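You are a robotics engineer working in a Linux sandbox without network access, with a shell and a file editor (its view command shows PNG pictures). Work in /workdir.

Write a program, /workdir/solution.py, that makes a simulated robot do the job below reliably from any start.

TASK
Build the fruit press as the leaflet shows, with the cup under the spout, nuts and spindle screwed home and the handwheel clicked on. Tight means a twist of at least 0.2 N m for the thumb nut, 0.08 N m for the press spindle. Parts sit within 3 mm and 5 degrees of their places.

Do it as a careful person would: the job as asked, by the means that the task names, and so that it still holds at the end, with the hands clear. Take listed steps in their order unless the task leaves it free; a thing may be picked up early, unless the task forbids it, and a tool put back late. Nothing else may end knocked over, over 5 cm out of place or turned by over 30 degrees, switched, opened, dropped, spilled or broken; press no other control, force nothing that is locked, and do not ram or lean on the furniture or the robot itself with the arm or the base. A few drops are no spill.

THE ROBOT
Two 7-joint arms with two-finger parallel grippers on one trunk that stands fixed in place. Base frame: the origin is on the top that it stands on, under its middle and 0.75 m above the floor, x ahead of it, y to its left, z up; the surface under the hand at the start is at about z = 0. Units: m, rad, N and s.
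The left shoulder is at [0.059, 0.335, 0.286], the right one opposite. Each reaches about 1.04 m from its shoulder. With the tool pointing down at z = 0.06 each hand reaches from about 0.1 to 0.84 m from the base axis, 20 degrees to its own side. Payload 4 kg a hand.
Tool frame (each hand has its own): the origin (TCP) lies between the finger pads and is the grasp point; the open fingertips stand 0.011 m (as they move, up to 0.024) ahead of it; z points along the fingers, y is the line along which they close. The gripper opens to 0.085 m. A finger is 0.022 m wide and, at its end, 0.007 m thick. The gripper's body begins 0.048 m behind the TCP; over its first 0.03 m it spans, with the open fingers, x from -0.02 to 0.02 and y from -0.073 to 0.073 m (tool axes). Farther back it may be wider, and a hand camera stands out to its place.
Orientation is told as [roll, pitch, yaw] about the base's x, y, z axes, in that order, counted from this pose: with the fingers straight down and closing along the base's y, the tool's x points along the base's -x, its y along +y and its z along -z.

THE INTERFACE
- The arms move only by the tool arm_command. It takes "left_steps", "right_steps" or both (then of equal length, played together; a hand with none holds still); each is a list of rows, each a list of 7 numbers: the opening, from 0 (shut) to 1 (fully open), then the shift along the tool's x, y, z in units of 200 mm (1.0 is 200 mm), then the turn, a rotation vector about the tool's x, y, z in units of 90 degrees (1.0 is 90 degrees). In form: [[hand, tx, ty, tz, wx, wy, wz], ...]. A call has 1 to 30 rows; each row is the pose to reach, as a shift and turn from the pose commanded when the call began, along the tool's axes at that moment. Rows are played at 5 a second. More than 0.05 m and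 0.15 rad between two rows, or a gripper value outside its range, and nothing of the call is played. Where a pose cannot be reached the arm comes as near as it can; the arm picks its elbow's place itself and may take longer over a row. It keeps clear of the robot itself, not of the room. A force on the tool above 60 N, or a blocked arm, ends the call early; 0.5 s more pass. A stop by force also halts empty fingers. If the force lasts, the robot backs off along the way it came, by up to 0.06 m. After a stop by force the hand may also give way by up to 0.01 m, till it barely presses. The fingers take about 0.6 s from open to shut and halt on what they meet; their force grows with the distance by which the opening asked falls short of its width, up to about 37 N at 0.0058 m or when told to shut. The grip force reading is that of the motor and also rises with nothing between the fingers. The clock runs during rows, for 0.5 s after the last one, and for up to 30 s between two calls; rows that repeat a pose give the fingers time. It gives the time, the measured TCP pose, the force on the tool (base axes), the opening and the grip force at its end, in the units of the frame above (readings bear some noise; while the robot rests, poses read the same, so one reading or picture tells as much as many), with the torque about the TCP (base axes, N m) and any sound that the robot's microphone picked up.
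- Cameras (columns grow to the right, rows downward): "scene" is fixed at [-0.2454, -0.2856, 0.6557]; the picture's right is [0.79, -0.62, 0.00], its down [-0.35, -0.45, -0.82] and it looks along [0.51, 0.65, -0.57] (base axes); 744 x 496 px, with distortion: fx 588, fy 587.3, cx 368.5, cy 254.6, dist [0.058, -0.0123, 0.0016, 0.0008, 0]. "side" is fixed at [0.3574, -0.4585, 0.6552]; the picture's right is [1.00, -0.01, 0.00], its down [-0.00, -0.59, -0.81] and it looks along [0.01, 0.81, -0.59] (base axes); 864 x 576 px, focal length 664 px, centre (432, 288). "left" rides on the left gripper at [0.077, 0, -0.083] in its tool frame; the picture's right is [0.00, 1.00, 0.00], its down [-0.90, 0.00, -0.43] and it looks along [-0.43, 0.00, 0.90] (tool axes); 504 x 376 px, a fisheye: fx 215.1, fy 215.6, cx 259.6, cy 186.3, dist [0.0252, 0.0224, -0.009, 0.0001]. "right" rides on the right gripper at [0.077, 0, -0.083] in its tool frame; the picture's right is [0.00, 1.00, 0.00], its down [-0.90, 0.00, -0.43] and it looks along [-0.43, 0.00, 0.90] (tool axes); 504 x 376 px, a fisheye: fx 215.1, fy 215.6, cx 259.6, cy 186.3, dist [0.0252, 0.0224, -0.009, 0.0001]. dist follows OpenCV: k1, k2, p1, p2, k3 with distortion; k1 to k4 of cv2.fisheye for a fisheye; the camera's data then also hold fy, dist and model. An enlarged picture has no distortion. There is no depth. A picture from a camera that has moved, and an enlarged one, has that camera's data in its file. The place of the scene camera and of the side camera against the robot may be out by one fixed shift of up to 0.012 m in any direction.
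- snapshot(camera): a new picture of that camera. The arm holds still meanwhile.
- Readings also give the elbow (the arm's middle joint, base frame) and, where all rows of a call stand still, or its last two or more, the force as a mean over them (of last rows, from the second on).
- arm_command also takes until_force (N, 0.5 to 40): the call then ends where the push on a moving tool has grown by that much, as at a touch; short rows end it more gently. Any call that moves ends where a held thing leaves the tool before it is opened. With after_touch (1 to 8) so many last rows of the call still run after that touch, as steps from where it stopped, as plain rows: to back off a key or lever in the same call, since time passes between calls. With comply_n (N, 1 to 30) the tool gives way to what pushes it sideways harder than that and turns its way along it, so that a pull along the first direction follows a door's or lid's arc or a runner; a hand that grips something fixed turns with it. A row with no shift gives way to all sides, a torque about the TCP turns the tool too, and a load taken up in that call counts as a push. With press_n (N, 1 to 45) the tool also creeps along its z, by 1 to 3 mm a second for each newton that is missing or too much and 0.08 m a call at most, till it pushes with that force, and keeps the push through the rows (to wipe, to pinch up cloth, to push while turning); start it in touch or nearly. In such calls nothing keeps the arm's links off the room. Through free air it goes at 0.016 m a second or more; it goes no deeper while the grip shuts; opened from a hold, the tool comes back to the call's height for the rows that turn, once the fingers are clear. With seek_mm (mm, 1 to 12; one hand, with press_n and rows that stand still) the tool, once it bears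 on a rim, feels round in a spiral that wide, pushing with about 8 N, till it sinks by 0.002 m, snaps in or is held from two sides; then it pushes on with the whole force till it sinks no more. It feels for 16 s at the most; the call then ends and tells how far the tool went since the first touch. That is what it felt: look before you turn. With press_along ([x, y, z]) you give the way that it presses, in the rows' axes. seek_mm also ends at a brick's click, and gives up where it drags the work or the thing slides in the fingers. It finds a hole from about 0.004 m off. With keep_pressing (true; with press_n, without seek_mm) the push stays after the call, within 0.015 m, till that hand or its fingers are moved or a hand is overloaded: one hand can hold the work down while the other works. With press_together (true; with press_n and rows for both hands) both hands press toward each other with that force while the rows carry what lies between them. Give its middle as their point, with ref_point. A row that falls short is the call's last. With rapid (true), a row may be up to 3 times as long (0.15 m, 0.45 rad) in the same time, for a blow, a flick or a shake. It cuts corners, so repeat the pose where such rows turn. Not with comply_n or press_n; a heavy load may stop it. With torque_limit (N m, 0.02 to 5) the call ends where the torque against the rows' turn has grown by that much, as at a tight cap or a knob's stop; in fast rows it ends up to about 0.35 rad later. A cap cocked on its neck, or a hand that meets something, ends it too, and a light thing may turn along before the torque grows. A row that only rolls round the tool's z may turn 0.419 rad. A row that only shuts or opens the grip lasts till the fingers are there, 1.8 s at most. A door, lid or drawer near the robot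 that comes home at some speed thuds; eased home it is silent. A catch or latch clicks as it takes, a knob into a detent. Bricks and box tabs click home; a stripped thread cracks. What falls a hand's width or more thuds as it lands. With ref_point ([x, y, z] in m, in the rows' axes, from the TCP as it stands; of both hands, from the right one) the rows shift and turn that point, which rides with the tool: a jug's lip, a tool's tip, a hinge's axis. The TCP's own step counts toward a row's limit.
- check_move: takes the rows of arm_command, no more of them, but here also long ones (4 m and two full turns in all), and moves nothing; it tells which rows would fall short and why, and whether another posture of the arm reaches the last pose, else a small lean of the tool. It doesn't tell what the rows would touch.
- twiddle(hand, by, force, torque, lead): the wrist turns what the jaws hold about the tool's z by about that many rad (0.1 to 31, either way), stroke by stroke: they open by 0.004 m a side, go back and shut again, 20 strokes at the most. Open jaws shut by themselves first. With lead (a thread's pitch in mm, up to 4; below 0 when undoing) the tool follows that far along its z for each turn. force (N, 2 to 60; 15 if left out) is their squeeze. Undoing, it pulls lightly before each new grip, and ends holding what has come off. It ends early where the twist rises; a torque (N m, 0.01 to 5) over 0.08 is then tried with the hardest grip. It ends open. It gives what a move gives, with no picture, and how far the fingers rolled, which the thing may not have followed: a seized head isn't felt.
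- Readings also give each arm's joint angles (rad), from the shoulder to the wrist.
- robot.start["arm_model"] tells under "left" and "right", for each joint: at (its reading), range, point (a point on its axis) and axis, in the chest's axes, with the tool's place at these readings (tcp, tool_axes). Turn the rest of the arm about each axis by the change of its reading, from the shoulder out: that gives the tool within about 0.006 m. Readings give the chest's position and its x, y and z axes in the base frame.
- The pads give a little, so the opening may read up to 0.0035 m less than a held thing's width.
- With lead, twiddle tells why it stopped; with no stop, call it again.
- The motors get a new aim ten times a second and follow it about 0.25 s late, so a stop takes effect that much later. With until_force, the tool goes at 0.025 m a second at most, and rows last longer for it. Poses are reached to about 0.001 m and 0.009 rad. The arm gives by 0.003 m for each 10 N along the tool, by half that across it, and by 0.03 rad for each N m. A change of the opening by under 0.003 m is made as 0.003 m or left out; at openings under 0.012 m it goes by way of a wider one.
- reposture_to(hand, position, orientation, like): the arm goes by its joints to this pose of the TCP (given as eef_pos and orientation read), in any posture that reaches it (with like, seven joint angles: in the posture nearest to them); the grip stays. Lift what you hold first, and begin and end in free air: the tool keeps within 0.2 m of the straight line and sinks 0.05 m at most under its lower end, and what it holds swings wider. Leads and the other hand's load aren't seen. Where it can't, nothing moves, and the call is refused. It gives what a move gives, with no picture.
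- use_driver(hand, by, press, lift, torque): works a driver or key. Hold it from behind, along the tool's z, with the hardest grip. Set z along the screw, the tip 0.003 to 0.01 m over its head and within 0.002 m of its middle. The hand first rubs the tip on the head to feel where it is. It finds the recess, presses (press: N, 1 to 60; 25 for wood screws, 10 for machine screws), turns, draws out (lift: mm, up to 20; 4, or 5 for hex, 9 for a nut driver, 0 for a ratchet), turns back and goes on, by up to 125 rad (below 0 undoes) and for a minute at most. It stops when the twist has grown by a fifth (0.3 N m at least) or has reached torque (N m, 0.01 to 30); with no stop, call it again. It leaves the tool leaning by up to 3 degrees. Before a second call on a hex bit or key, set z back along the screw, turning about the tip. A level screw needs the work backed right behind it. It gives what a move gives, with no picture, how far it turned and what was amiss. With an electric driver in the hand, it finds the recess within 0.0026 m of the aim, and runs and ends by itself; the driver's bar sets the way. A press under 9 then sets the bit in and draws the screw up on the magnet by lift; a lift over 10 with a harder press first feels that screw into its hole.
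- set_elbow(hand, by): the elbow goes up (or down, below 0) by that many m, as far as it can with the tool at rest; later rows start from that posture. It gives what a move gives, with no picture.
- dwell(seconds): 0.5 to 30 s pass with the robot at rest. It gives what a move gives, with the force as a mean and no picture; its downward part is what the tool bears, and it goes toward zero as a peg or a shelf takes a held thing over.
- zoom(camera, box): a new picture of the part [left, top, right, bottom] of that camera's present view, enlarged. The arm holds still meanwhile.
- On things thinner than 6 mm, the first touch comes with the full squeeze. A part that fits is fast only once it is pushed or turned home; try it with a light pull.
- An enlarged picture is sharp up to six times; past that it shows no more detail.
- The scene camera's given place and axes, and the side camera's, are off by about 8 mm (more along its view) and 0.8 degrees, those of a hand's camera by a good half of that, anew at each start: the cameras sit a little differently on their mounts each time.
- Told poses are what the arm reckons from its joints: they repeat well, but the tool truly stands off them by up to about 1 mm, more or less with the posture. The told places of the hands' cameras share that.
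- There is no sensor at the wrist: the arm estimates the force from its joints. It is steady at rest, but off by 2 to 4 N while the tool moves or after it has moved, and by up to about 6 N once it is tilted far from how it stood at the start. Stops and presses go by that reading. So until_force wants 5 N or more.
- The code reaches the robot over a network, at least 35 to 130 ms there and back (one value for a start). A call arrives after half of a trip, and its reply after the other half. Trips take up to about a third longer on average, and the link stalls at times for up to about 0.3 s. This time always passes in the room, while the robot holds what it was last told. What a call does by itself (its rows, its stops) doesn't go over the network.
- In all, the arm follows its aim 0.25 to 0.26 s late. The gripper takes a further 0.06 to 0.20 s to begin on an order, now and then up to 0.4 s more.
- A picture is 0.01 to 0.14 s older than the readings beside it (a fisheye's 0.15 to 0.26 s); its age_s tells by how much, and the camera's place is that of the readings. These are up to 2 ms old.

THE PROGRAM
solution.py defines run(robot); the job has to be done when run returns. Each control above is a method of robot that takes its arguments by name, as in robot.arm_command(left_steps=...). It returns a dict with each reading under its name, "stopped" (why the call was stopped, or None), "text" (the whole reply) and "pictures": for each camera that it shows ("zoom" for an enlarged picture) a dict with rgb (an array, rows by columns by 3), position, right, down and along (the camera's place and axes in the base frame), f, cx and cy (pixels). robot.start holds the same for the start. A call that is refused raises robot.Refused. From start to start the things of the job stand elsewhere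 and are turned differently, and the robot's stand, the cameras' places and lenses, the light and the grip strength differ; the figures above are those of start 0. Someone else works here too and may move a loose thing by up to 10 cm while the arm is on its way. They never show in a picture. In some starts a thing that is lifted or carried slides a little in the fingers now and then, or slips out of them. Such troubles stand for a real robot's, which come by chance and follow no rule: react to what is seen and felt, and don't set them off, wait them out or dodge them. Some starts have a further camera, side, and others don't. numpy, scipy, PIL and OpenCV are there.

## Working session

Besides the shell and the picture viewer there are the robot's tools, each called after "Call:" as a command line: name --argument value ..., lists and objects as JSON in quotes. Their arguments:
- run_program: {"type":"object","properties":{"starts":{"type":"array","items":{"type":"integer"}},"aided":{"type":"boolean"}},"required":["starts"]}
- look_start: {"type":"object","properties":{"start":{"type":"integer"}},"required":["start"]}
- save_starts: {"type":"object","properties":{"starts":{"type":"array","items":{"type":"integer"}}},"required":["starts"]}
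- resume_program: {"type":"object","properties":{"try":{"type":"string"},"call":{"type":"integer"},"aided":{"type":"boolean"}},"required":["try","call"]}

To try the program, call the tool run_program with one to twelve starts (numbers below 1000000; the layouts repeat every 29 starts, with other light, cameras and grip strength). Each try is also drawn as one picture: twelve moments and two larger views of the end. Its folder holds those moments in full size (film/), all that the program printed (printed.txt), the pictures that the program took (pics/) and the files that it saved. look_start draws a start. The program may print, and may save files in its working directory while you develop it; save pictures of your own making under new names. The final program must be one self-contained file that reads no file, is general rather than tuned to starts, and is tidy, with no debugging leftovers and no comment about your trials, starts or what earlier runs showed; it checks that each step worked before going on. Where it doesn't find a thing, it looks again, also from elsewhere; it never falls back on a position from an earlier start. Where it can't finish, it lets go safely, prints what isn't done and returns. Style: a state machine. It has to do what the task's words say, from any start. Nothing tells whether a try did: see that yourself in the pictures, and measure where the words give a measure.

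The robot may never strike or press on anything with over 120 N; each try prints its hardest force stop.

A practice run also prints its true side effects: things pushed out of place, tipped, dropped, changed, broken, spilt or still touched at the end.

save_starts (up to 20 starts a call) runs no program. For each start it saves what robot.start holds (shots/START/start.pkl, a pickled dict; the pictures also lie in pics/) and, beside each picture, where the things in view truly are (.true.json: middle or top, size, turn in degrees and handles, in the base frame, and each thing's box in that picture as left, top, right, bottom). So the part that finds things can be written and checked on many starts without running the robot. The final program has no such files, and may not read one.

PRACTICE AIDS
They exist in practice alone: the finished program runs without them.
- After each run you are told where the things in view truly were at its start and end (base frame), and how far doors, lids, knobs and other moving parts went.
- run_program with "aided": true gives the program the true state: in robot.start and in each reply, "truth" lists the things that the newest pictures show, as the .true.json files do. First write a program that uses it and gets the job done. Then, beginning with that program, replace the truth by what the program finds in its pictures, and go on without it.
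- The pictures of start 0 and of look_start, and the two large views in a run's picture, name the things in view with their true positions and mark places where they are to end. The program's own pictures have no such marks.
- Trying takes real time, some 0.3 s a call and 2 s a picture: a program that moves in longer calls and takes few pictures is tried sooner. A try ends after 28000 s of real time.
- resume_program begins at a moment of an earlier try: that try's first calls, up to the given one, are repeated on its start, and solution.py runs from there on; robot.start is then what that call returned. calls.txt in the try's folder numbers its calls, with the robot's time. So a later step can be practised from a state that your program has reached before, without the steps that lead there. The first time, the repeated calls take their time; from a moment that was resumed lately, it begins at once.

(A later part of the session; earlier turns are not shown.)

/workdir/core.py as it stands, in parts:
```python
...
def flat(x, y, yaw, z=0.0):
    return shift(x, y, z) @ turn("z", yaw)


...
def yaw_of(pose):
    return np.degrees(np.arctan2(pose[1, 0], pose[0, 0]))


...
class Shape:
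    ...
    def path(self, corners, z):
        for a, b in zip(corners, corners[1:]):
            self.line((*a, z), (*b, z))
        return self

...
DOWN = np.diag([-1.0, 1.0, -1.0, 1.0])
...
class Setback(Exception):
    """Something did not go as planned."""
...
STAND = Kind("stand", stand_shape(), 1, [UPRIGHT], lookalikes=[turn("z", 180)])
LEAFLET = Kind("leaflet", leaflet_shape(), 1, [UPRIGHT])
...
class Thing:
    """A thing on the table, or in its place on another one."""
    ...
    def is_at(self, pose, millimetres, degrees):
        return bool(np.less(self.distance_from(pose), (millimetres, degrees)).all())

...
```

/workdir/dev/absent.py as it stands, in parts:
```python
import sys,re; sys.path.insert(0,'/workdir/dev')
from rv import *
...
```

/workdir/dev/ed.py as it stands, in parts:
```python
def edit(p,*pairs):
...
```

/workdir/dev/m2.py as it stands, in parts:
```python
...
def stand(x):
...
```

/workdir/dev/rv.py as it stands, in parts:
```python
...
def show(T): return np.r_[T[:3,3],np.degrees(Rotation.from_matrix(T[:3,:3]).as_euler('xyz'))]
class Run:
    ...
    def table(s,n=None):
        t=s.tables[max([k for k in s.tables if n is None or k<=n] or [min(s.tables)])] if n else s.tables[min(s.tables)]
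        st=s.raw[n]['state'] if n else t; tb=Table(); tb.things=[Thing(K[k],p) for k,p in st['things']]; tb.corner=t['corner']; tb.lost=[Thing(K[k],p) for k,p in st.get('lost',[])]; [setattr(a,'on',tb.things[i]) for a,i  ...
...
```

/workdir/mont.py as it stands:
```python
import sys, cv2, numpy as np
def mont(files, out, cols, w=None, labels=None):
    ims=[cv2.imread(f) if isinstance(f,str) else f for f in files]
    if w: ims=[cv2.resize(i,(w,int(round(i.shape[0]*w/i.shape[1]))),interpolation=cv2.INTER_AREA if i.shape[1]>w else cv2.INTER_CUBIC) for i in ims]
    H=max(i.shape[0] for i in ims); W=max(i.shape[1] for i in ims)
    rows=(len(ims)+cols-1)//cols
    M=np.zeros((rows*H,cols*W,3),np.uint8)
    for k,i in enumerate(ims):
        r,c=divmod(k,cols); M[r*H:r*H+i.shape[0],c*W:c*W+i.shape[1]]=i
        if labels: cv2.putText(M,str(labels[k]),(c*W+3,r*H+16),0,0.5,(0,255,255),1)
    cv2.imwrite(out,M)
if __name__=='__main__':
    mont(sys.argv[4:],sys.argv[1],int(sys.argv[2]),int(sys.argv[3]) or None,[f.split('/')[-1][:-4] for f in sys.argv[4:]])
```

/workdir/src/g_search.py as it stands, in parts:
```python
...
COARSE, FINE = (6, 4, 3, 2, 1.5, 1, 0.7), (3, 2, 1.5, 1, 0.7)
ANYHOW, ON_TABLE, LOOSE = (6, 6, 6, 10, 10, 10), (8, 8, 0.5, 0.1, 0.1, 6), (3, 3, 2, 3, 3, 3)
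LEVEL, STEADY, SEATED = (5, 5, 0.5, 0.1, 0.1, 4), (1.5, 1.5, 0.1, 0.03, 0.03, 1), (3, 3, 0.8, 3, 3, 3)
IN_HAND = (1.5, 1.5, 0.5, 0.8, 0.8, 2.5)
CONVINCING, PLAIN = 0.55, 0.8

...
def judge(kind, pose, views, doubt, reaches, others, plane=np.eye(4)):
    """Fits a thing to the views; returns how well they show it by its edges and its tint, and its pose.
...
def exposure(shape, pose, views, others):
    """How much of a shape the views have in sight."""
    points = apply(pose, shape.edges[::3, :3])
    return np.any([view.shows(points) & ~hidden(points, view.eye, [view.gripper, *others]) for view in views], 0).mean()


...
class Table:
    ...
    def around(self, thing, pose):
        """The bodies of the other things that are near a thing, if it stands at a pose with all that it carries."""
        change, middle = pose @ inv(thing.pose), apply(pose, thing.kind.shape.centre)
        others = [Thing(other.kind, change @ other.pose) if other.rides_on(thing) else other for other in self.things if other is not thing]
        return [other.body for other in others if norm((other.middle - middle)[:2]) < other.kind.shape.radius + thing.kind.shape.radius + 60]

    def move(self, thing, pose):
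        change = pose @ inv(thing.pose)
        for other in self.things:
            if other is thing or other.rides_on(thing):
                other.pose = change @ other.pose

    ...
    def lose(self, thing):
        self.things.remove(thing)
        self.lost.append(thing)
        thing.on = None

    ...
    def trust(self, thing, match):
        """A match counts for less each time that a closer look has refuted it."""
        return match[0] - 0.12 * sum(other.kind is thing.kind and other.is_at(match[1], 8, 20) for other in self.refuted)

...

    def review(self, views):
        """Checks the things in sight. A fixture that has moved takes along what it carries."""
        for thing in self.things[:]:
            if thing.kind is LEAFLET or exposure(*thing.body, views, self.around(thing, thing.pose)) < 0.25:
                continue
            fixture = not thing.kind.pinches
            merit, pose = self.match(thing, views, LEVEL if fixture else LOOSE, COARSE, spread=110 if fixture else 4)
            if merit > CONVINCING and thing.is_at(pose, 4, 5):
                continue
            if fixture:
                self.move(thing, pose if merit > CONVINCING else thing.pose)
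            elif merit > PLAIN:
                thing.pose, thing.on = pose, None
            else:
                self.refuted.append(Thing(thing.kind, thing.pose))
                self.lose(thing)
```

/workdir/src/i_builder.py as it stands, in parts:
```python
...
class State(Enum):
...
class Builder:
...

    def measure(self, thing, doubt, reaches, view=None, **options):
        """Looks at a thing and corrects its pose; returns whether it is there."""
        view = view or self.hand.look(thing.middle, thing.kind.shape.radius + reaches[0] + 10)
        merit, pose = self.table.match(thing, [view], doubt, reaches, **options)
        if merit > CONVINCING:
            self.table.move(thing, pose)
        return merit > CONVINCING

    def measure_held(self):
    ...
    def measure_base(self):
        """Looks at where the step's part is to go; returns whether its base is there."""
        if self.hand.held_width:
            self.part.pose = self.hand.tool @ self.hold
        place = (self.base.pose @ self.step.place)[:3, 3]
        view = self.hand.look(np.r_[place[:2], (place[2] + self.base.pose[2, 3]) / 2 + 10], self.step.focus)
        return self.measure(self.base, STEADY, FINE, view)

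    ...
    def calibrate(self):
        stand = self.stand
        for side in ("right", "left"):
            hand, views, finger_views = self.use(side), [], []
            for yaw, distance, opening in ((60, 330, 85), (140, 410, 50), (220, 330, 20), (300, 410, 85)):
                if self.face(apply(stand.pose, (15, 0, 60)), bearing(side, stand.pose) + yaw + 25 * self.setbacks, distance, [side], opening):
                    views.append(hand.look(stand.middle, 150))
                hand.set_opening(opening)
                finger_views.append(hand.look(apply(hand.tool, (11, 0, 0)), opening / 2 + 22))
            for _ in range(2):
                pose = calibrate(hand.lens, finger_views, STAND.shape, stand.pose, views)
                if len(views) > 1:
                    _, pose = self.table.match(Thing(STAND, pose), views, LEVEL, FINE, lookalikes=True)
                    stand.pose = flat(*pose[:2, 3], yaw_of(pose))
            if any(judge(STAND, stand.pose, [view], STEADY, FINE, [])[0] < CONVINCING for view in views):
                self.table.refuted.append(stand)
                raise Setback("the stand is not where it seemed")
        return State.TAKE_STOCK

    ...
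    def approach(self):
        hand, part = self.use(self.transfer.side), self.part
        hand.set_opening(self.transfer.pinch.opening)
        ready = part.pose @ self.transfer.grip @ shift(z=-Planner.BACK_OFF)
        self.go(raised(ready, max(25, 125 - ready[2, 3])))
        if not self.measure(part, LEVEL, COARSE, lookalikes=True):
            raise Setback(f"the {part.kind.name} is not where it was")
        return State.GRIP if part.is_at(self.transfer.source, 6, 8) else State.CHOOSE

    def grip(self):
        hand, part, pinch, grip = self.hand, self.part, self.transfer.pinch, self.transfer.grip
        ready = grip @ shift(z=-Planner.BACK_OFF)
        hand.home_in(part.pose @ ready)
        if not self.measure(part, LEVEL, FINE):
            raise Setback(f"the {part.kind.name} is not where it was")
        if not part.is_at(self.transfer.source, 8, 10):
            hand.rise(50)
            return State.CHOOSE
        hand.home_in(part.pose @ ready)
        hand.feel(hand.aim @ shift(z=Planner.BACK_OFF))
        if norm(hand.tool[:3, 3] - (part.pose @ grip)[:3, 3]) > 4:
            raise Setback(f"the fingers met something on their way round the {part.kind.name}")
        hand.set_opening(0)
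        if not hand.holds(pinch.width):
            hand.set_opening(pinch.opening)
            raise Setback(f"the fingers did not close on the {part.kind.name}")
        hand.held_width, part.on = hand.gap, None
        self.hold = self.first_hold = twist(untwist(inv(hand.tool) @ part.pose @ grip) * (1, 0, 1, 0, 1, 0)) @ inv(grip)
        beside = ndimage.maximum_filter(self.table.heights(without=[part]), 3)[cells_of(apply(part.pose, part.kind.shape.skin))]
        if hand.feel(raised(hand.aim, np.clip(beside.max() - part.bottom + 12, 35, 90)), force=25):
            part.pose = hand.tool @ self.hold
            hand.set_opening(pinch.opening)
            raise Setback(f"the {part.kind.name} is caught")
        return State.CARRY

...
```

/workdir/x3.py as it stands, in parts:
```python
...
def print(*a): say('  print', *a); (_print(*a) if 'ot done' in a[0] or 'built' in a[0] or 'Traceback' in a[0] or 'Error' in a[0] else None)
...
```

View /workdir/tmp/m.png

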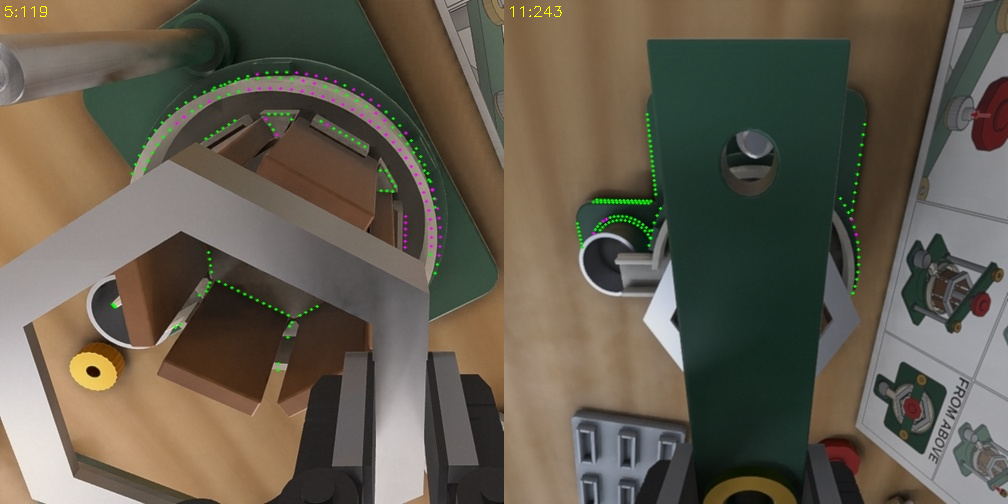

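```bash
cd /workdir; cat > tmp/e1.py <<'E'
import sys; sys.path.insert(0,'/workdir/dev')
from ed import edit
edit('src/g_search.py',
("CONVINCING, PLAIN = 0.55, 0.8","FAINT, CONVINCING, PLAIN = 0.42, 0.55, 0.8"),
(("    def review(self, views):",None),'''    def review(self, views):
        """Checks the things in sight. A fixture that has moved takes along what it carries."""
        for thing in self.things[:]:
            if thing.kind is LEAFLET or exposure(*thing.body, views, self.around(thing, thing.pose)) < 0.35:
                continue
            fixture = not thing.kind.pinches
            match = self.match(thing, views, LEVEL if fixture else LOOSE, COARSE, spread=110 if fixture else 4)
            merit, pose = self.trust(thing, match), match[1]
            if merit > FAINT and thing.is_at(pose, 8, 10):
                continue
            if fixture:
                self.move(thing, pose if merit > CONVINCING else thing.pose)
            elif merit > PLAIN:
                thing.pose, thing.on = pose, None
            else:
                self.lose(thing)
'''))
edit('src/i_builder.py',
(("            for _ in range(2):\n                pose = calibrate(","        return State.TAKE_STOCK"),'''            for _ in range(2):
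                stand.pose = calibrate(hand.lens, finger_views, STAND.shape, stand.pose, views)
                _, pose = self.table.match(stand, views, LEVEL, FINE, lookalikes=True) if views else (0, stand.pose)
                stand.pose = flat(*pose[:2, 3], yaw_of(pose))
            if any(judge(STAND, stand.pose, [view], STEADY, FINE, [])[0] < CONVINCING for view in views):
                self.missing(stand)
'''),
('''    def measure(self, thing, doubt, reaches, view=None, **options):''','''    def measure(self, thing, doubt, reaches, view=None, least=CONVINCING, **options):'''),
('''        if merit > CONVINCING:
            self.table.move(thing, pose)
        return merit > CONVINCING
''','''        if merit > least:
            self.table.move(thing, pose)
        return merit > least

    def missing(self, thing):
        self.table.refuted.append(Thing(thing.kind, thing.pose))
        raise Setback(f"the {thing.kind.name} is not where it seemed to be")
'''),
("        return self.measure(self.base, STEADY, FINE, view)","        return self.measure(self.base, STEADY, FINE, view, least=FAINT)"),
('''COARSE, lookalikes=True):
            raise Setback(f"the {part.kind.name} is not where it was")''','''COARSE, lookalikes=True):
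            self.missing(part)'''),
('''        if not self.measure(part, LEVEL, FINE):
            raise Setback(f"the {part.kind.name} is not where it was")''','''        if not self.measure(part, LEVEL, FINE):
            self.missing(part)'''),
)
E
python3 tmp/e1.py && python3 build.py x2.py x3.py && python3 -c "import solution"
cat > dev/sum.sh <<'E'
#!/bin/bash
# sum.sh RUNPREFIX : anomalies per start
for d in /workdir/runs/$1*; do echo "== $(basename $d) $(grep END $d/log.txt | cut -c1-24)"; 
awk '/ plan /{k=$5; n[k]++; if(n[k]>1||/RELAY/) printf "%s plan %s#%d %s%s; ",$1,k,n[k],$6,(/RELAY/?" RELAY":"")}
/EXC|REFUSED|FAIL|SEEK|INJECT|Error|SEARCH/{s=$0; gsub(/ +/," ",s); sub(/ c[0-9]+ cpu[0-9]+\]/,"",s); sub(/ d \[.*/,"",s); printf "%s; ",substr(s,1,90)}
/ adopt / && $1!=first && first!=""{printf "%s adopt %s %s %s; ",$1,$5,$6,$7} /TAKE_STOCK/{first=$1}
/ (measure|held|base) .* OK 0\.[5]/{printf "%s %s %s %s; ",$4,$5,$6,$8}' $d/log.txt | cut -c1-${2:-900}; echo; done
E
```

```text
1995 lines
```

Call:
run_program --starts '[5,11,13,14,15,16,17,18]'

```text
start 5: the program ran to its end; ended at 1757 s after 893 calls; force stops 0; side effects: none; picture: runs/030_start5/film.png
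truly, at the start (base frame, m): press stand middle [0.407, 0.072, 0.101], turned -87.0 degrees; juice cup middle [0.194, 0.294, 0.02], turned -131.0 degrees; juice pan middle [0.447, 0.364, 0.012], turned 140.0 degrees; oak stave middle [0.262, -0.158, 0.047], turned -95.0 degrees; oak stave middle [0.256, -0.23, 0.047], turned -95.0 degrees; oak stave middle [0.302, -0.162, 0.047], turned -95.0 degrees; oak stave middle [0.296, -0.233, 0.047], turned -95.0 degrees; oak stave middle [0.342, -0.165, 0.047], turned -95.0 degrees; oak stave middle [0.336, -0.237, 0.047], turned -95.0 degrees; basket hoop middle [0.158, 0.15, 0.008], turned -81.0 degrees; press plunger middle [0.447, -0.131, 0.039], turned -91.0 degrees; press yoke middle [0.154, -0.106, 0.01], turned -109.0 degrees; thumb nut middle [0.164, 0.04, 0.008], turned -141.0 degrees; thumb nut middle [0.269, 0.036, 0.008], turned 114.0 degrees; press spindle middle [0.493, -0.244, 0.014], turned -35.0 degrees; handwheel middle [0.56, -0.362, 0.009], turned 116.0 degrees
truly, at the end (base frame, m): press stand middle [0.407, 0.072, 0.101], turned -87.0 degrees; juice cup middle [0.343, 0.069, 0.033], turned 149.0 degrees; juice pan middle [0.424, 0.074, 0.072], turned -87.0 degrees; oak stave middle [0.473, 0.057, 0.099], turned -117.0 degrees; oak stave middle [0.402, 0.092, 0.099], turned -117.0 degrees; oak stave middle [0.435, 0.114, 0.099], turned 5.0 degrees; oak stave middle [0.404, 0.052, 0.099], turned -57.0 degrees; oak stave middle [0.44, 0.035, 0.099], turned 3.0 degrees; oak stave middle [0.47, 0.096, 0.099], turned -56.0 degrees; basket hoop middle [0.438, 0.074, 0.129], turned -86.0 degrees; press plunger middle [0.438, 0.075, 0.115], turned -66.0 degrees; press yoke middle [0.437, 0.073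, 0.176], turned -86.0 degrees; thumb nut middle [0.433, 0.156, 0.19], turned 172.0 degrees; thumb nut middle [0.442, -0.009, 0.19], turned 81.0 degrees; press spindle middle [0.437, 0.073, 0.187], turned 106.0 degrees; handwheel middle [0.437, 0.073, 0.211], turned 166.0 degrees
The fruit press is built.

start 11: the program ran to its end; ended at 1762 s after 905 calls; force stops 0; side effects: none; picture: runs/030_start11/film.png
truly, at the start (base frame, m): press stand middle [0.38, 0.405, 0.101], turned -89.0 degrees; juice cup middle [0.391, 0.812, 0.02], turned -44.0 degrees; juice pan middle [0.388, 0.622, 0.012], turned -91.0 degrees; oak stave middle [0.249, 0.21, 0.047], turned -98.0 degrees; oak stave middle [0.239, 0.139, 0.047], turned -98.0 degrees; oak stave middle [0.289, 0.204, 0.047], turned -98.0 degrees; oak stave middle [0.278, 0.133, 0.047], turned -98.0 degrees; oak stave middle [0.329, 0.199, 0.047], turned -98.0 degrees; oak stave middle [0.318, 0.127, 0.047], turned -98.0 degrees; basket hoop middle [0.123, 0.655, 0.008], turned -40.0 degrees; press plunger middle [0.409, 0.244, 0.039], turned -96.0 degrees; press yoke middle [0.235, 0.452, 0.01], turned -85.0 degrees; thumb nut middle [0.168, 0.402, 0.008], turned -83.0 degrees; thumb nut middle [0.268, 0.587, 0.008], turned -112.0 degrees; press spindle middle [0.584, 0.117, 0.014], turned -136.0 degrees; handwheel middle [0.505, 0.189, 0.009], turned -90.0 degrees
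truly, at the end (base frame, m): press stand middle [0.38, 0.405, 0.101], turned -89.0 degrees; juice cup middle [0.315, 0.403, 0.033], turned -73.0 degrees; juice pan middle [0.397, 0.405, 0.072], turned -88.0 degrees; oak stave middle [0.445, 0.386, 0.099], turned -119.0 degrees; oak stave middle [0.375, 0.424, 0.099], turned 62.0 degrees; oak stave middle [0.409, 0.445, 0.099], turned 3.0 degrees; oak stave middle [0.376, 0.385, 0.099], turned -58.0 degrees; oak stave middle [0.411, 0.366, 0.099], turned 2.0 degrees; oak stave middle [0.445, 0.427, 0.099], turned -58.0 degrees; basket hoop middle [0.409, 0.406, 0.129], turned -28.0 degrees; press plunger middle [0.409, 0.406, 0.115], turned -57.0 degrees; press yoke middle [0.41, 0.405, 0.176], turned -89.0 degrees; thumb nut middle [0.412, 0.322, 0.19], turned -179.0 degrees; thumb nut middle [0.409, 0.488, 0.19], turned -145.0 degrees; press spindle middle [0.41, 0.405, 0.187], turned -23.0 degrees; handwheel middle [0.41, 0.405, 0.211], turned 16.0 degrees
The fruit press is built.

start 13: the program ran to its end; ended at 1743 s after 881 calls; force stops 1, the hardest at 62 N; side effects: none; picture: runs/030_start13/film.png
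truly, at the start (base frame, m): press stand middle [0.327, 0.057, 0.101], turned -91.0 degrees; juice cup middle [0.122, 0.236, 0.02], turned 154.0 degrees; juice pan middle [0.292, 0.254, 0.012], turned 0.0 degrees; oak stave middle [0.242, -0.094, 0.047], turned -91.0 degrees; oak stave middle [0.241, -0.166, 0.047], turned -91.0 degrees; oak stave middle [0.282, -0.094, 0.047], turned -91.0 degrees; oak stave middle [0.281, -0.166, 0.047], turned -91.0 degrees; oak stave middle [0.322, -0.095, 0.047], turned -91.0 degrees; oak stave middle [0.321, -0.167, 0.047], turned -91.0 degrees; basket hoop middle [0.233, 0.443, 0.008], turned 82.0 degrees; press plunger middle [0.391, -0.113, 0.039], turned -178.0 degrees; press yoke middle [0.13, 0.003, 0.01], turned 59.0 degrees; thumb nut middle [0.183, 0.131, 0.008], turned -154.0 degrees; thumb nut middle [0.086, 0.163, 0.008], turned -60.0 degrees; press spindle middle [0.176, -0.195, 0.014], turned 175.0 degrees; handwheel middle [0.531, -0.258, 0.009], turned 175.0 degrees
truly, at the end (base frame, m): press stand middle [0.327, 0.057, 0.101], turned -92.0 degrees; juice cup middle [0.261, 0.059, 0.033], turned 160.0 degrees; juice pan middle [0.344, 0.057, 0.072], turned -91.0 degrees; oak stave middle [0.391, 0.036, 0.099], turned -121.0 degrees; oak stave middle [0.322, 0.077, 0.099], turned -121.0 degrees; oak stave middle [0.357, 0.097, 0.099], turned -1.0 degrees; oak stave middle [0.322, 0.037, 0.099], turned -61.0 degrees; oak stave middle [0.355, 0.017, 0.099], turned 179.0 degrees; oak stave middle [0.391, 0.076, 0.099], turned -61.0 degrees; basket hoop middle [0.357, 0.056, 0.129], turned 149.0 degrees; press plunger middle [0.356, 0.056, 0.115], turned 177.0 degrees; press yoke middle [0.357, 0.057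, 0.176], turned 88.0 degrees; thumb nut middle [0.355, -0.026, 0.19], turned 153.0 degrees; thumb nut middle [0.359, 0.14, 0.19], turned -113.0 degrees; press spindle middle [0.357, 0.057, 0.187], turned -44.0 degrees; handwheel middle [0.357, 0.057, 0.211], turned -73.0 degrees
The fruit press is built.

start 14: the program ran to its end; ended at 1595 s after 811 calls; force stops 0; side effects: none; picture: runs/030_start14/film.png
truly, at the start (base frame, m): press stand middle [0.374, 0.069, 0.101], turned -80.0 degrees; juice cup middle [0.34, 0.445, 0.02], turned -148.0 degrees; juice pan middle [0.412, 0.285, 0.012], turned -94.0 degrees; oak stave middle [0.269, -0.166, 0.047], turned -81.0 degrees; oak stave middle [0.28, -0.237, 0.047], turned -81.0 degrees; oak stave middle [0.309, -0.16, 0.047], turned -81.0 degrees; oak stave middle [0.32, -0.231, 0.047], turned -81.0 degrees; oak stave middle [0.348, -0.154, 0.047], turned -81.0 degrees; oak stave middle [0.359, -0.225, 0.047], turned -81.0 degrees; basket hoop middle [0.235, 0.345, 0.008], turned 173.0 degrees; press plunger middle [0.5, -0.31, 0.039], turned -70.0 degrees; press yoke middle [0.151, 0.111, 0.01], turned 116.0 degrees; thumb nut middle [0.28, 0.234, 0.008], turned 36.0 degrees; thumb nut middle [0.2, -0.268, 0.008], turned 152.0 degrees; press spindle middle [0.137, -0.042, 0.014], turned -127.0 degrees; handwheel middle [0.443, -0.112, 0.009], turned -168.0 degrees
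truly, at the end (base frame, m): press stand middle [0.374, 0.069, 0.101], turned -80.0 degrees; juice cup middle [0.309, 0.058, 0.033], turned -151.0 degrees; juice pan middle [0.391, 0.073, 0.072], turned -80.0 degrees; oak stave middle [0.44, 0.061, 0.099], turned -111.0 degrees; oak stave middle [0.366, 0.088, 0.099], turned -111.0 degrees; oak stave middle [0.397, 0.115, 0.099], turned 10.0 degrees; oak stave middle [0.372, 0.05, 0.099], turned -50.0 degrees; oak stave middle [0.409, 0.036, 0.099], turned 9.0 degrees; oak stave middle [0.434, 0.1, 0.099], turned -50.0 degrees; basket hoop middle [0.403, 0.075, 0.129], turned -80.0 degrees; press plunger middle [0.404, 0.076, 0.115], turned -5.0 degrees; press yoke middle [0.404, 0.073, 0.176], turned 99.0 degrees; thumb nut middle [0.418, -0.008, 0.19], turned -25.0 degrees; thumb nut middle [0.39, 0.155, 0.19], turned -176.0 degrees; press spindle middle [0.404, 0.073, 0.187], turned -154.0 degrees; handwheel middle [0.404, 0.073, 0.211], turned -151.0 degrees
The fruit press is built.

start 15: the program ran to its end; ended at 1748 s after 884 calls; force stops 0; side effects: none; picture: runs/030_start15/film.png
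truly, at the start (base frame, m): press stand middle [0.414, 0.123, 0.101], turned -92.0 degrees; juice cup middle [0.267, 0.365, 0.02], turned 80.0 degrees; juice pan middle [0.39, 0.335, 0.012], turned -83.0 degrees; oak stave middle [0.286, -0.077, 0.047], turned -100.0 degrees; oak stave middle [0.273, -0.148, 0.047], turned -100.0 degrees; oak stave middle [0.325, -0.085, 0.047], turned -100.0 degrees; oak stave middle [0.312, -0.155, 0.047], turned -100.0 degrees; oak stave middle [0.365, -0.092, 0.047], turned -100.0 degrees; oak stave middle [0.352, -0.163, 0.047], turned -100.0 degrees; basket hoop middle [0.234, 0.248, 0.008], turned -174.0 degrees; press plunger middle [0.473, -0.044, 0.039], turned -6.0 degrees; press yoke middle [0.133, 0.13, 0.01], turned 15.0 degrees; thumb nut middle [0.139, 0.349, 0.008], turned 91.0 degrees; thumb nut middle [0.209, 0.008, 0.008], turned -141.0 degrees; press spindle middle [0.077, -0.143, 0.014], turned 29.0 degrees; handwheel middle [0.674, -0.176, 0.009], turned -27.0 degrees
truly, at the end (base frame, m): press stand middle [0.414, 0.123, 0.101], turned -92.0 degrees; juice cup middle [0.348, 0.127, 0.033], turned 11.0 degrees; juice pan middle [0.433, 0.122, 0.072], turned -93.0 degrees; oak stave middle [0.479, 0.099, 0.099], turned -123.0 degrees; oak stave middle [0.412, 0.142, 0.099], turned -123.0 degrees; oak stave middle [0.447, 0.162, 0.099], turned -2.0 degrees; oak stave middle [0.41, 0.103, 0.099], turned -62.0 degrees; oak stave middle [0.443, 0.082, 0.099], turned -2.0 degrees; oak stave middle [0.481, 0.14, 0.099], turned -62.0 degrees; basket hoop middle [0.445, 0.122, 0.129], turned -152.0 degrees; press plunger middle [0.446, 0.122, 0.115], turned 35.0 degrees; press yoke middle [0.444, 0.121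, 0.176], turned 87.0 degrees; thumb nut middle [0.447, 0.205, 0.19], turned 52.0 degrees; thumb nut middle [0.441, 0.039, 0.19], turned 178.0 degrees; press spindle middle [0.444, 0.121, 0.187], turned 119.0 degrees; handwheel middle [0.444, 0.121, 0.211], turned -83.0 degrees
The fruit press is built.

start 16: the program ran to its end; ended at 1730 s after 863 calls; force stops 0; side effects: none; picture: runs/030_start16/film.png
truly, at the start (base frame, m): press stand middle [0.396, 0.024, 0.101], turned -89.0 degrees; juice cup middle [0.111, 0.145, 0.02], turned 97.0 degrees; juice pan middle [0.378, 0.23, 0.012], turned -90.0 degrees; oak stave middle [0.254, -0.142, 0.047], turned -95.0 degrees; oak stave middle [0.248, -0.214, 0.047], turned -95.0 degrees; oak stave middle [0.294, -0.145, 0.047], turned -95.0 degrees; oak stave middle [0.288, -0.217, 0.047], turned -95.0 degrees; oak stave middle [0.334, -0.149, 0.047], turned -95.0 degrees; oak stave middle [0.327, -0.221, 0.047], turned -95.0 degrees; basket hoop middle [0.217, 0.304, 0.008], turned 29.0 degrees; press plunger middle [0.48, -0.401, 0.039], turned 94.0 degrees; press yoke middle [0.235, 0.039, 0.01], turned -79.0 degrees; thumb nut middle [0.467, -0.119, 0.008], turned 14.0 degrees; thumb nut middle [0.174, -0.253, 0.008], turned 151.0 degrees; press spindle middle [0.406, -0.115, 0.014], turned -12.0 degrees; handwheel middle [0.501, -0.284, 0.009], turned 23.0 degrees
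truly, at the end (base frame, m): press stand middle [0.396, 0.024, 0.101], turned -89.0 degrees; juice cup middle [0.331, 0.023, 0.033], turned 23.0 degrees; juice pan middle [0.413, 0.025, 0.072], turned -89.0 degrees; oak stave middle [0.46, 0.006, 0.099], turned -119.0 degrees; oak stave middle [0.391, 0.045, 0.099], turned -120.0 degrees; oak stave middle [0.425, 0.065, 0.099], turned 2.0 degrees; oak stave middle [0.392, 0.005, 0.099], turned -59.0 degrees; oak stave middle [0.427, -0.014, 0.099], turned 1.0 degrees; oak stave middle [0.46, 0.046, 0.099], turned -59.0 degrees; basket hoop middle [0.426, 0.025, 0.129], turned 31.0 degrees; press plunger middle [0.427, 0.025, 0.115], turned 148.0 degrees; press yoke middle [0.427, 0.024, 0.176], turned -89.0 degrees; thumb nut middle [0.427, -0.059, 0.19], turned -37.0 degrees; thumb nut middle [0.425, 0.107, 0.19], turned 173.0 degrees; press spindle middle [0.427, 0.024, 0.187], turned 166.0 degrees; handwheel middle [0.427, 0.024, 0.211], turned 69.0 degrees
The fruit press is built.

start 17: the program ran to its end; ended at 1725 s after 858 calls; force stops 0; side effects: none; picture: runs/030_start17/film.png
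truly, at the start (base frame, m): press stand middle [0.412, -0.001, 0.101], turned -89.0 degrees; juice cup middle [0.562, 0.337, 0.02], turned 81.0 degrees; juice pan middle [0.383, 0.21, 0.012], turned -84.0 degrees; oak stave middle [0.279, -0.163, 0.047], turned -95.0 degrees; oak stave middle [0.274, -0.234, 0.047], turned -95.0 degrees; oak stave middle [0.319, -0.166, 0.047], turned -95.0 degrees; oak stave middle [0.313, -0.238, 0.047], turned -95.0 degrees; oak stave middle [0.359, -0.169, 0.047], turned -95.0 degrees; oak stave middle [0.353, -0.241, 0.047], turned -95.0 degrees; basket hoop middle [0.217, 0.284, 0.008], turned 166.0 degrees; press plunger middle [0.45, -0.163, 0.039], turned -84.0 degrees; press yoke middle [0.236, 0.061, 0.01], turned -101.0 degrees; thumb nut middle [0.099, -0.039, 0.008], turned 78.0 degrees; thumb nut middle [0.156, -0.036, 0.008], turned -138.0 degrees; press spindle middle [0.217, -0.302, 0.014], turned 104.0 degrees; handwheel middle [0.574, -0.256, 0.009], turned -133.0 degrees
truly, at the end (base frame, m): press stand middle [0.412, -0.001, 0.101], turned -89.0 degrees; juice cup middle [0.346, -0.002, 0.033], turned 75.0 degrees; juice pan middle [0.429, 0.0, 0.072], turned -89.0 degrees; oak stave middle [0.476, -0.018, 0.099], turned -119.0 degrees; oak stave middle [0.407, 0.019, 0.099], turned -119.0 degrees; oak stave middle [0.44, 0.041, 0.099], turned 1.0 degrees; oak stave middle [0.407, -0.02, 0.099], turned -59.0 degrees; oak stave middle [0.442, -0.039, 0.099], turned 2.0 degrees; oak stave middle [0.475, 0.021, 0.099], turned -59.0 degrees; basket hoop middle [0.441, 0.001, 0.129], turned -149.0 degrees; press plunger middle [0.441, 0.0, 0.115], turned -85.0 degrees; press yoke middle [0.442, -0.001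, 0.176], turned -89.0 degrees; thumb nut middle [0.44, 0.083, 0.19], turned -155.0 degrees; thumb nut middle [0.443, -0.083, 0.19], turned -158.0 degrees; press spindle middle [0.442, -0.001, 0.187], turned 135.0 degrees; handwheel middle [0.442, -0.001, 0.211], turned -20.0 degrees
The fruit press is built.

start 18: the program ran to its end; ended at 1656 s after 870 calls; force stops 0; side effects: none; picture: runs/030_start18/film.png
truly, at the start (base frame, m): press stand middle [0.352, 0.479, 0.101], turned -97.0 degrees; juice cup middle [0.449, 0.793, 0.02], turned -151.0 degrees; juice pan middle [0.37, 0.686, 0.012], turned -91.0 degrees; oak stave middle [0.21, 0.27, 0.047], turned -111.0 degrees; oak stave middle [0.184, 0.202, 0.047], turned -111.0 degrees; oak stave middle [0.247, 0.255, 0.047], turned -111.0 degrees; oak stave middle [0.221, 0.188, 0.047], turned -111.0 degrees; oak stave middle [0.284, 0.241, 0.047], turned -111.0 degrees; oak stave middle [0.259, 0.174, 0.047], turned -111.0 degrees; basket hoop middle [0.206, 0.67, 0.008], turned -88.0 degrees; press plunger middle [0.393, 0.294, 0.039], turned -117.0 degrees; press yoke middle [0.085, 0.499, 0.01], turned -30.0 degrees; thumb nut middle [0.193, 0.385, 0.008], turned -104.0 degrees; thumb nut middle [0.045, 0.614, 0.008], turned -80.0 degrees; press spindle middle [0.458, 0.116, 0.014], turned -96.0 degrees; handwheel middle [0.549, 0.206, 0.009], turned 80.0 degrees
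truly, at the end (base frame, m): press stand middle [0.352, 0.479, 0.101], turned -97.0 degrees; juice cup middle [0.287, 0.487, 0.033], turned 173.0 degrees; juice pan middle [0.369, 0.477, 0.072], turned -96.0 degrees; oak stave middle [0.413, 0.452, 0.099], turned 53.0 degrees; oak stave middle [0.35, 0.499, 0.099], turned -126.0 degrees; oak stave middle [0.386, 0.515, 0.099], turned 173.0 degrees; oak stave middle [0.345, 0.46, 0.099], turned -66.0 degrees; oak stave middle [0.378, 0.436, 0.099], turned -6.0 degrees; oak stave middle [0.418, 0.492, 0.099], turned 113.0 degrees; basket hoop middle [0.382, 0.476, 0.129], turned -97.0 degrees; press plunger middle [0.382, 0.477, 0.115], turned -89.0 degrees; press yoke middle [0.382, 0.475, 0.176], turned -97.0 degrees; thumb nut middle [0.372, 0.393, 0.19], turned -165.0 degrees; thumb nut middle [0.392, 0.558, 0.19], turned -153.0 degrees; press spindle middle [0.382, 0.475, 0.187], turned 118.0 degrees; handwheel middle [0.382, 0.475, 0.211], turned 178.0 degrees
The fruit press is built.
```

```bash
cd /workdir; rm -rf runs/030*/pics; cp -r src tmp/src_030; bash dev/sum.sh 030 1000
```

```text
== 030_start11 [1762 c905 cpu172] END 
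[819 v146 base stand FAIL 0.45; [1373 plan spindle#1 spindle RELAY; [1428 plan spindle#2 spindle; 

== 030_start13 [1743 c881 cpu167] END 
[659 v116 measure hoop FAIL 0.01; [659 EXC Setback the hoop is not where it seemed to be; [681 EXC Setback stopped (left hand): the arm was blocked (forearm on something outside); ; [698 EXC Setback stopped (left hand): the arm was blocked (hand on something outside); the; [702 EXC Setback stopped (left hand): the force on the tool passed its limit at 62 N (the ; [731 v122 many hoop FAIL 0.04; [731 adopt True hoop 0.83; [731 plan hoop#2 hoop; 

== 030_start14 [1595 c811 cpu151] END 
v140 base stand 0.58; 

== 030_start15 [1748 c884 cpu166] END 
[839 v144 base stand FAIL 0.55; [1122 v176 measure nut FAIL 0.00; [1122 EXC Setback the nut is not where it seemed to be; [1160 v179 many nut FAIL 0.00; [1160 adopt True nut 0.91; [1160 plan thumb_nut_2#2 nut; 

== 030_start16 [1730 c863 cpu157] END 
[250 EXC Slipped the part slipped out of the fingers; [278 adopt True pan 0.94; [278 plan pan#2 pan; [661 SEEK; [1718 v234 many stave FAIL 0.54; [1718 v234 many stave FAIL 0.47; 

== 030_start17 [1725 c858 cpu153] END 
[1357 plan spindle#1 spindle RELAY; [1405 plan spindle#2 spindle; 

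== 030_start18 [1656 c870 cpu172] END 
[362 plan stave_3#1 stave RELAY; [408 plan stave_3#2 stave; 

== 030_start5 [1757 c893 cpu159] END 
[1183 SEEK; [1386 plan spindle#1 spindle RELAY; [1439 plan spindle#2 spindle; [1747 v237 many stave FAIL 0.52; 
```

```bash
cd /workdir; grep -A16 "v116 measure" runs/030_start13/log.txt | cut -c1-420; sed -n '385,420p' runs/030_start13/calls.txt | cut -c1-260 | tail -0; grep -n "" runs/030_start13/calls.txt | sed -n '1,3p' | cut -c1-200
```

```text
[659 c411 cpu106]   v116 measure hoop FAIL 0.01  d [-0.1 -0.  -0.  -0.   0.  -0.2] -> [231.5 442.6  -0.2  -0.   -0.  171.8]
[659 c411 cpu106]   EXC Setback the hoop is not where it seemed to be
[659 c411 cpu106]   print grip: the hoop is not where it seemed to be
[659 c411 cpu106] RECOVER hoop right 
[661 c412 cpu106] CHOOSE hoop right 
[661 c412 cpu106] REVIEW hoop right [231.4 442.6  25. ]
[681 c419 cpu108]   stop reposture_to stopped (left hand): the arm was blocked (forearm on something outside); the commanded pose is now the measure heard None
[681 c419 cpu108]   EXC Setback stopped (left hand): the arm was blocked (forearm on something outside); the commanded pose is now the measured one
[681 c419 cpu108]   print review: stopped (left hand): the arm was blocked (forearm on something outside); the commanded pose is now the measured one
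[681 c419 cpu108] RECOVER hoop left 
[681 c419 cpu108] CHOOSE hoop left 
[681 c419 cpu108] REVIEW hoop left [231.4 442.6  25. ]
[698 c425 cpu110]   stop reposture_to stopped (left hand): the arm was blocked (hand on something outside); the commanded pose is now the measured o heard None
[698 c425 cpu110]   EXC Setback stopped (left hand): the arm was blocked (hand on something outside); the commanded pose is now the measured one
[698 c425 cpu110]   print review: stopped (left hand): the arm was blocked (hand on something outside); the commanded pose is now the measured one
[698 c425 cpu110] RECOVER hoop left 
[698 c425 cpu110] CHOOSE hoop left 
1:1 0.1 s zoom
2:2 4.9 s reposture_to
3:3 9.3 s reposture_to
```

```bash
cd /workdir; ls runs/030_start13 | grep -v '^v[0-9]' | tr '\n' ' '; ls runs/030_start13/film; sed -n '412,430p' runs/030_start13/calls.txt | tr '\n' ';'; python3 - <<'E'
import sys; sys.path.insert(0,'dev')
from rv import *
R=Run('030_start13')
for n in range(115,124):
    d=R.raw[n]; s=d['state']; print(n,s['calls'],d['side'],s['corner'],s['joints'][d['side']],show(d['tool']@DOWN))
E
```

```text
calls.txt film film.png log.txt printed.txt solution.py table47.pkl views.pkl 00_0s.png
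01_42s.png
02_111s.png
03_191s.png
04_270s.png
05_414s.png
06_570s.png
07_878s.png
08_1025s.png
09_1214s.png
10_1505s.png
11_1743s.png
412 661.3 s arm_command;413 664.3 s reposture_to;414 666.8 s reposture_to;415 669.2 s reposture_to;416 672.5 s reposture_to;417 675.5 s reposture_to;418 675.6 s zoom;419 681.3 s reposture_to;420 684.8 s reposture_to;421 684.9 s zoom;422 690.0 s reposture_to;423 694.5 s reposture_to;424 694.5 s zoom;425 698.2 s reposture_to;426 701.9 s reposture_to;427 705.1 s reposture_to;428 705.1 s zoom;429 707.1 s arm_command;430 709.8 s reposture_to;115 405 right [682.5 517.5] [ 1.34  1.21 -0.01  0.39 -0.11  1.38  0.63] [195.6  417.5  124.8   -0.18  11.84 -67.8 ]
116 411 right [682.5 517.5] [ 1.34  1.23 -0.02  0.53 -0.11  1.2   0.64] [195.8  417.    61.6    0.15  11.94 -67.92]
117 418 left [682.5 517.5] [-0.05 -0.31  0.04  2.12  0.01  1.33  1.59] [237.7  347.3  303.5    0.08   0.15  93.85]
118 421 left [682.5 517.5] [-0.2  -0.12  0.01  1.98  0.    1.28  0.89] [305.6  382.   303.1    0.1    0.04 141.06]
119 424 left [682.5 517.5] [ 0.2  -0.37 -0.03  2.19  0.42  1.37 -1.73] [227.4  416.7  318.5   -0.07  23.92 -99.12]
120 428 left [682.5 517.5] [ 0.14 -0.57  0.01  2.27  0.39  1.27 -1.18] [ 216.2   421.3   318.7    -0.02   24.05 -125.22]
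121 433 left [682.5 517.5] [-2.09 -0.44 -0.96  1.98 -0.23  1.59 -2.46] [200.6  425.   317.     0.06  12.04  30.1 ]
122 438 left [682.5 517.5] [-0.1  -0.21  0.01  2.06  0.01  1.3   1.25] [271.7  356.3  303.2    0.02  -0.24 114.98]
123 445 right [682.5 517.5] [ 1.37  1.11  0.02  0.59 -0.02  1.45 -1.5 ] [198.5  344.5  124.7   -0.05  -0.27 171.73]
```

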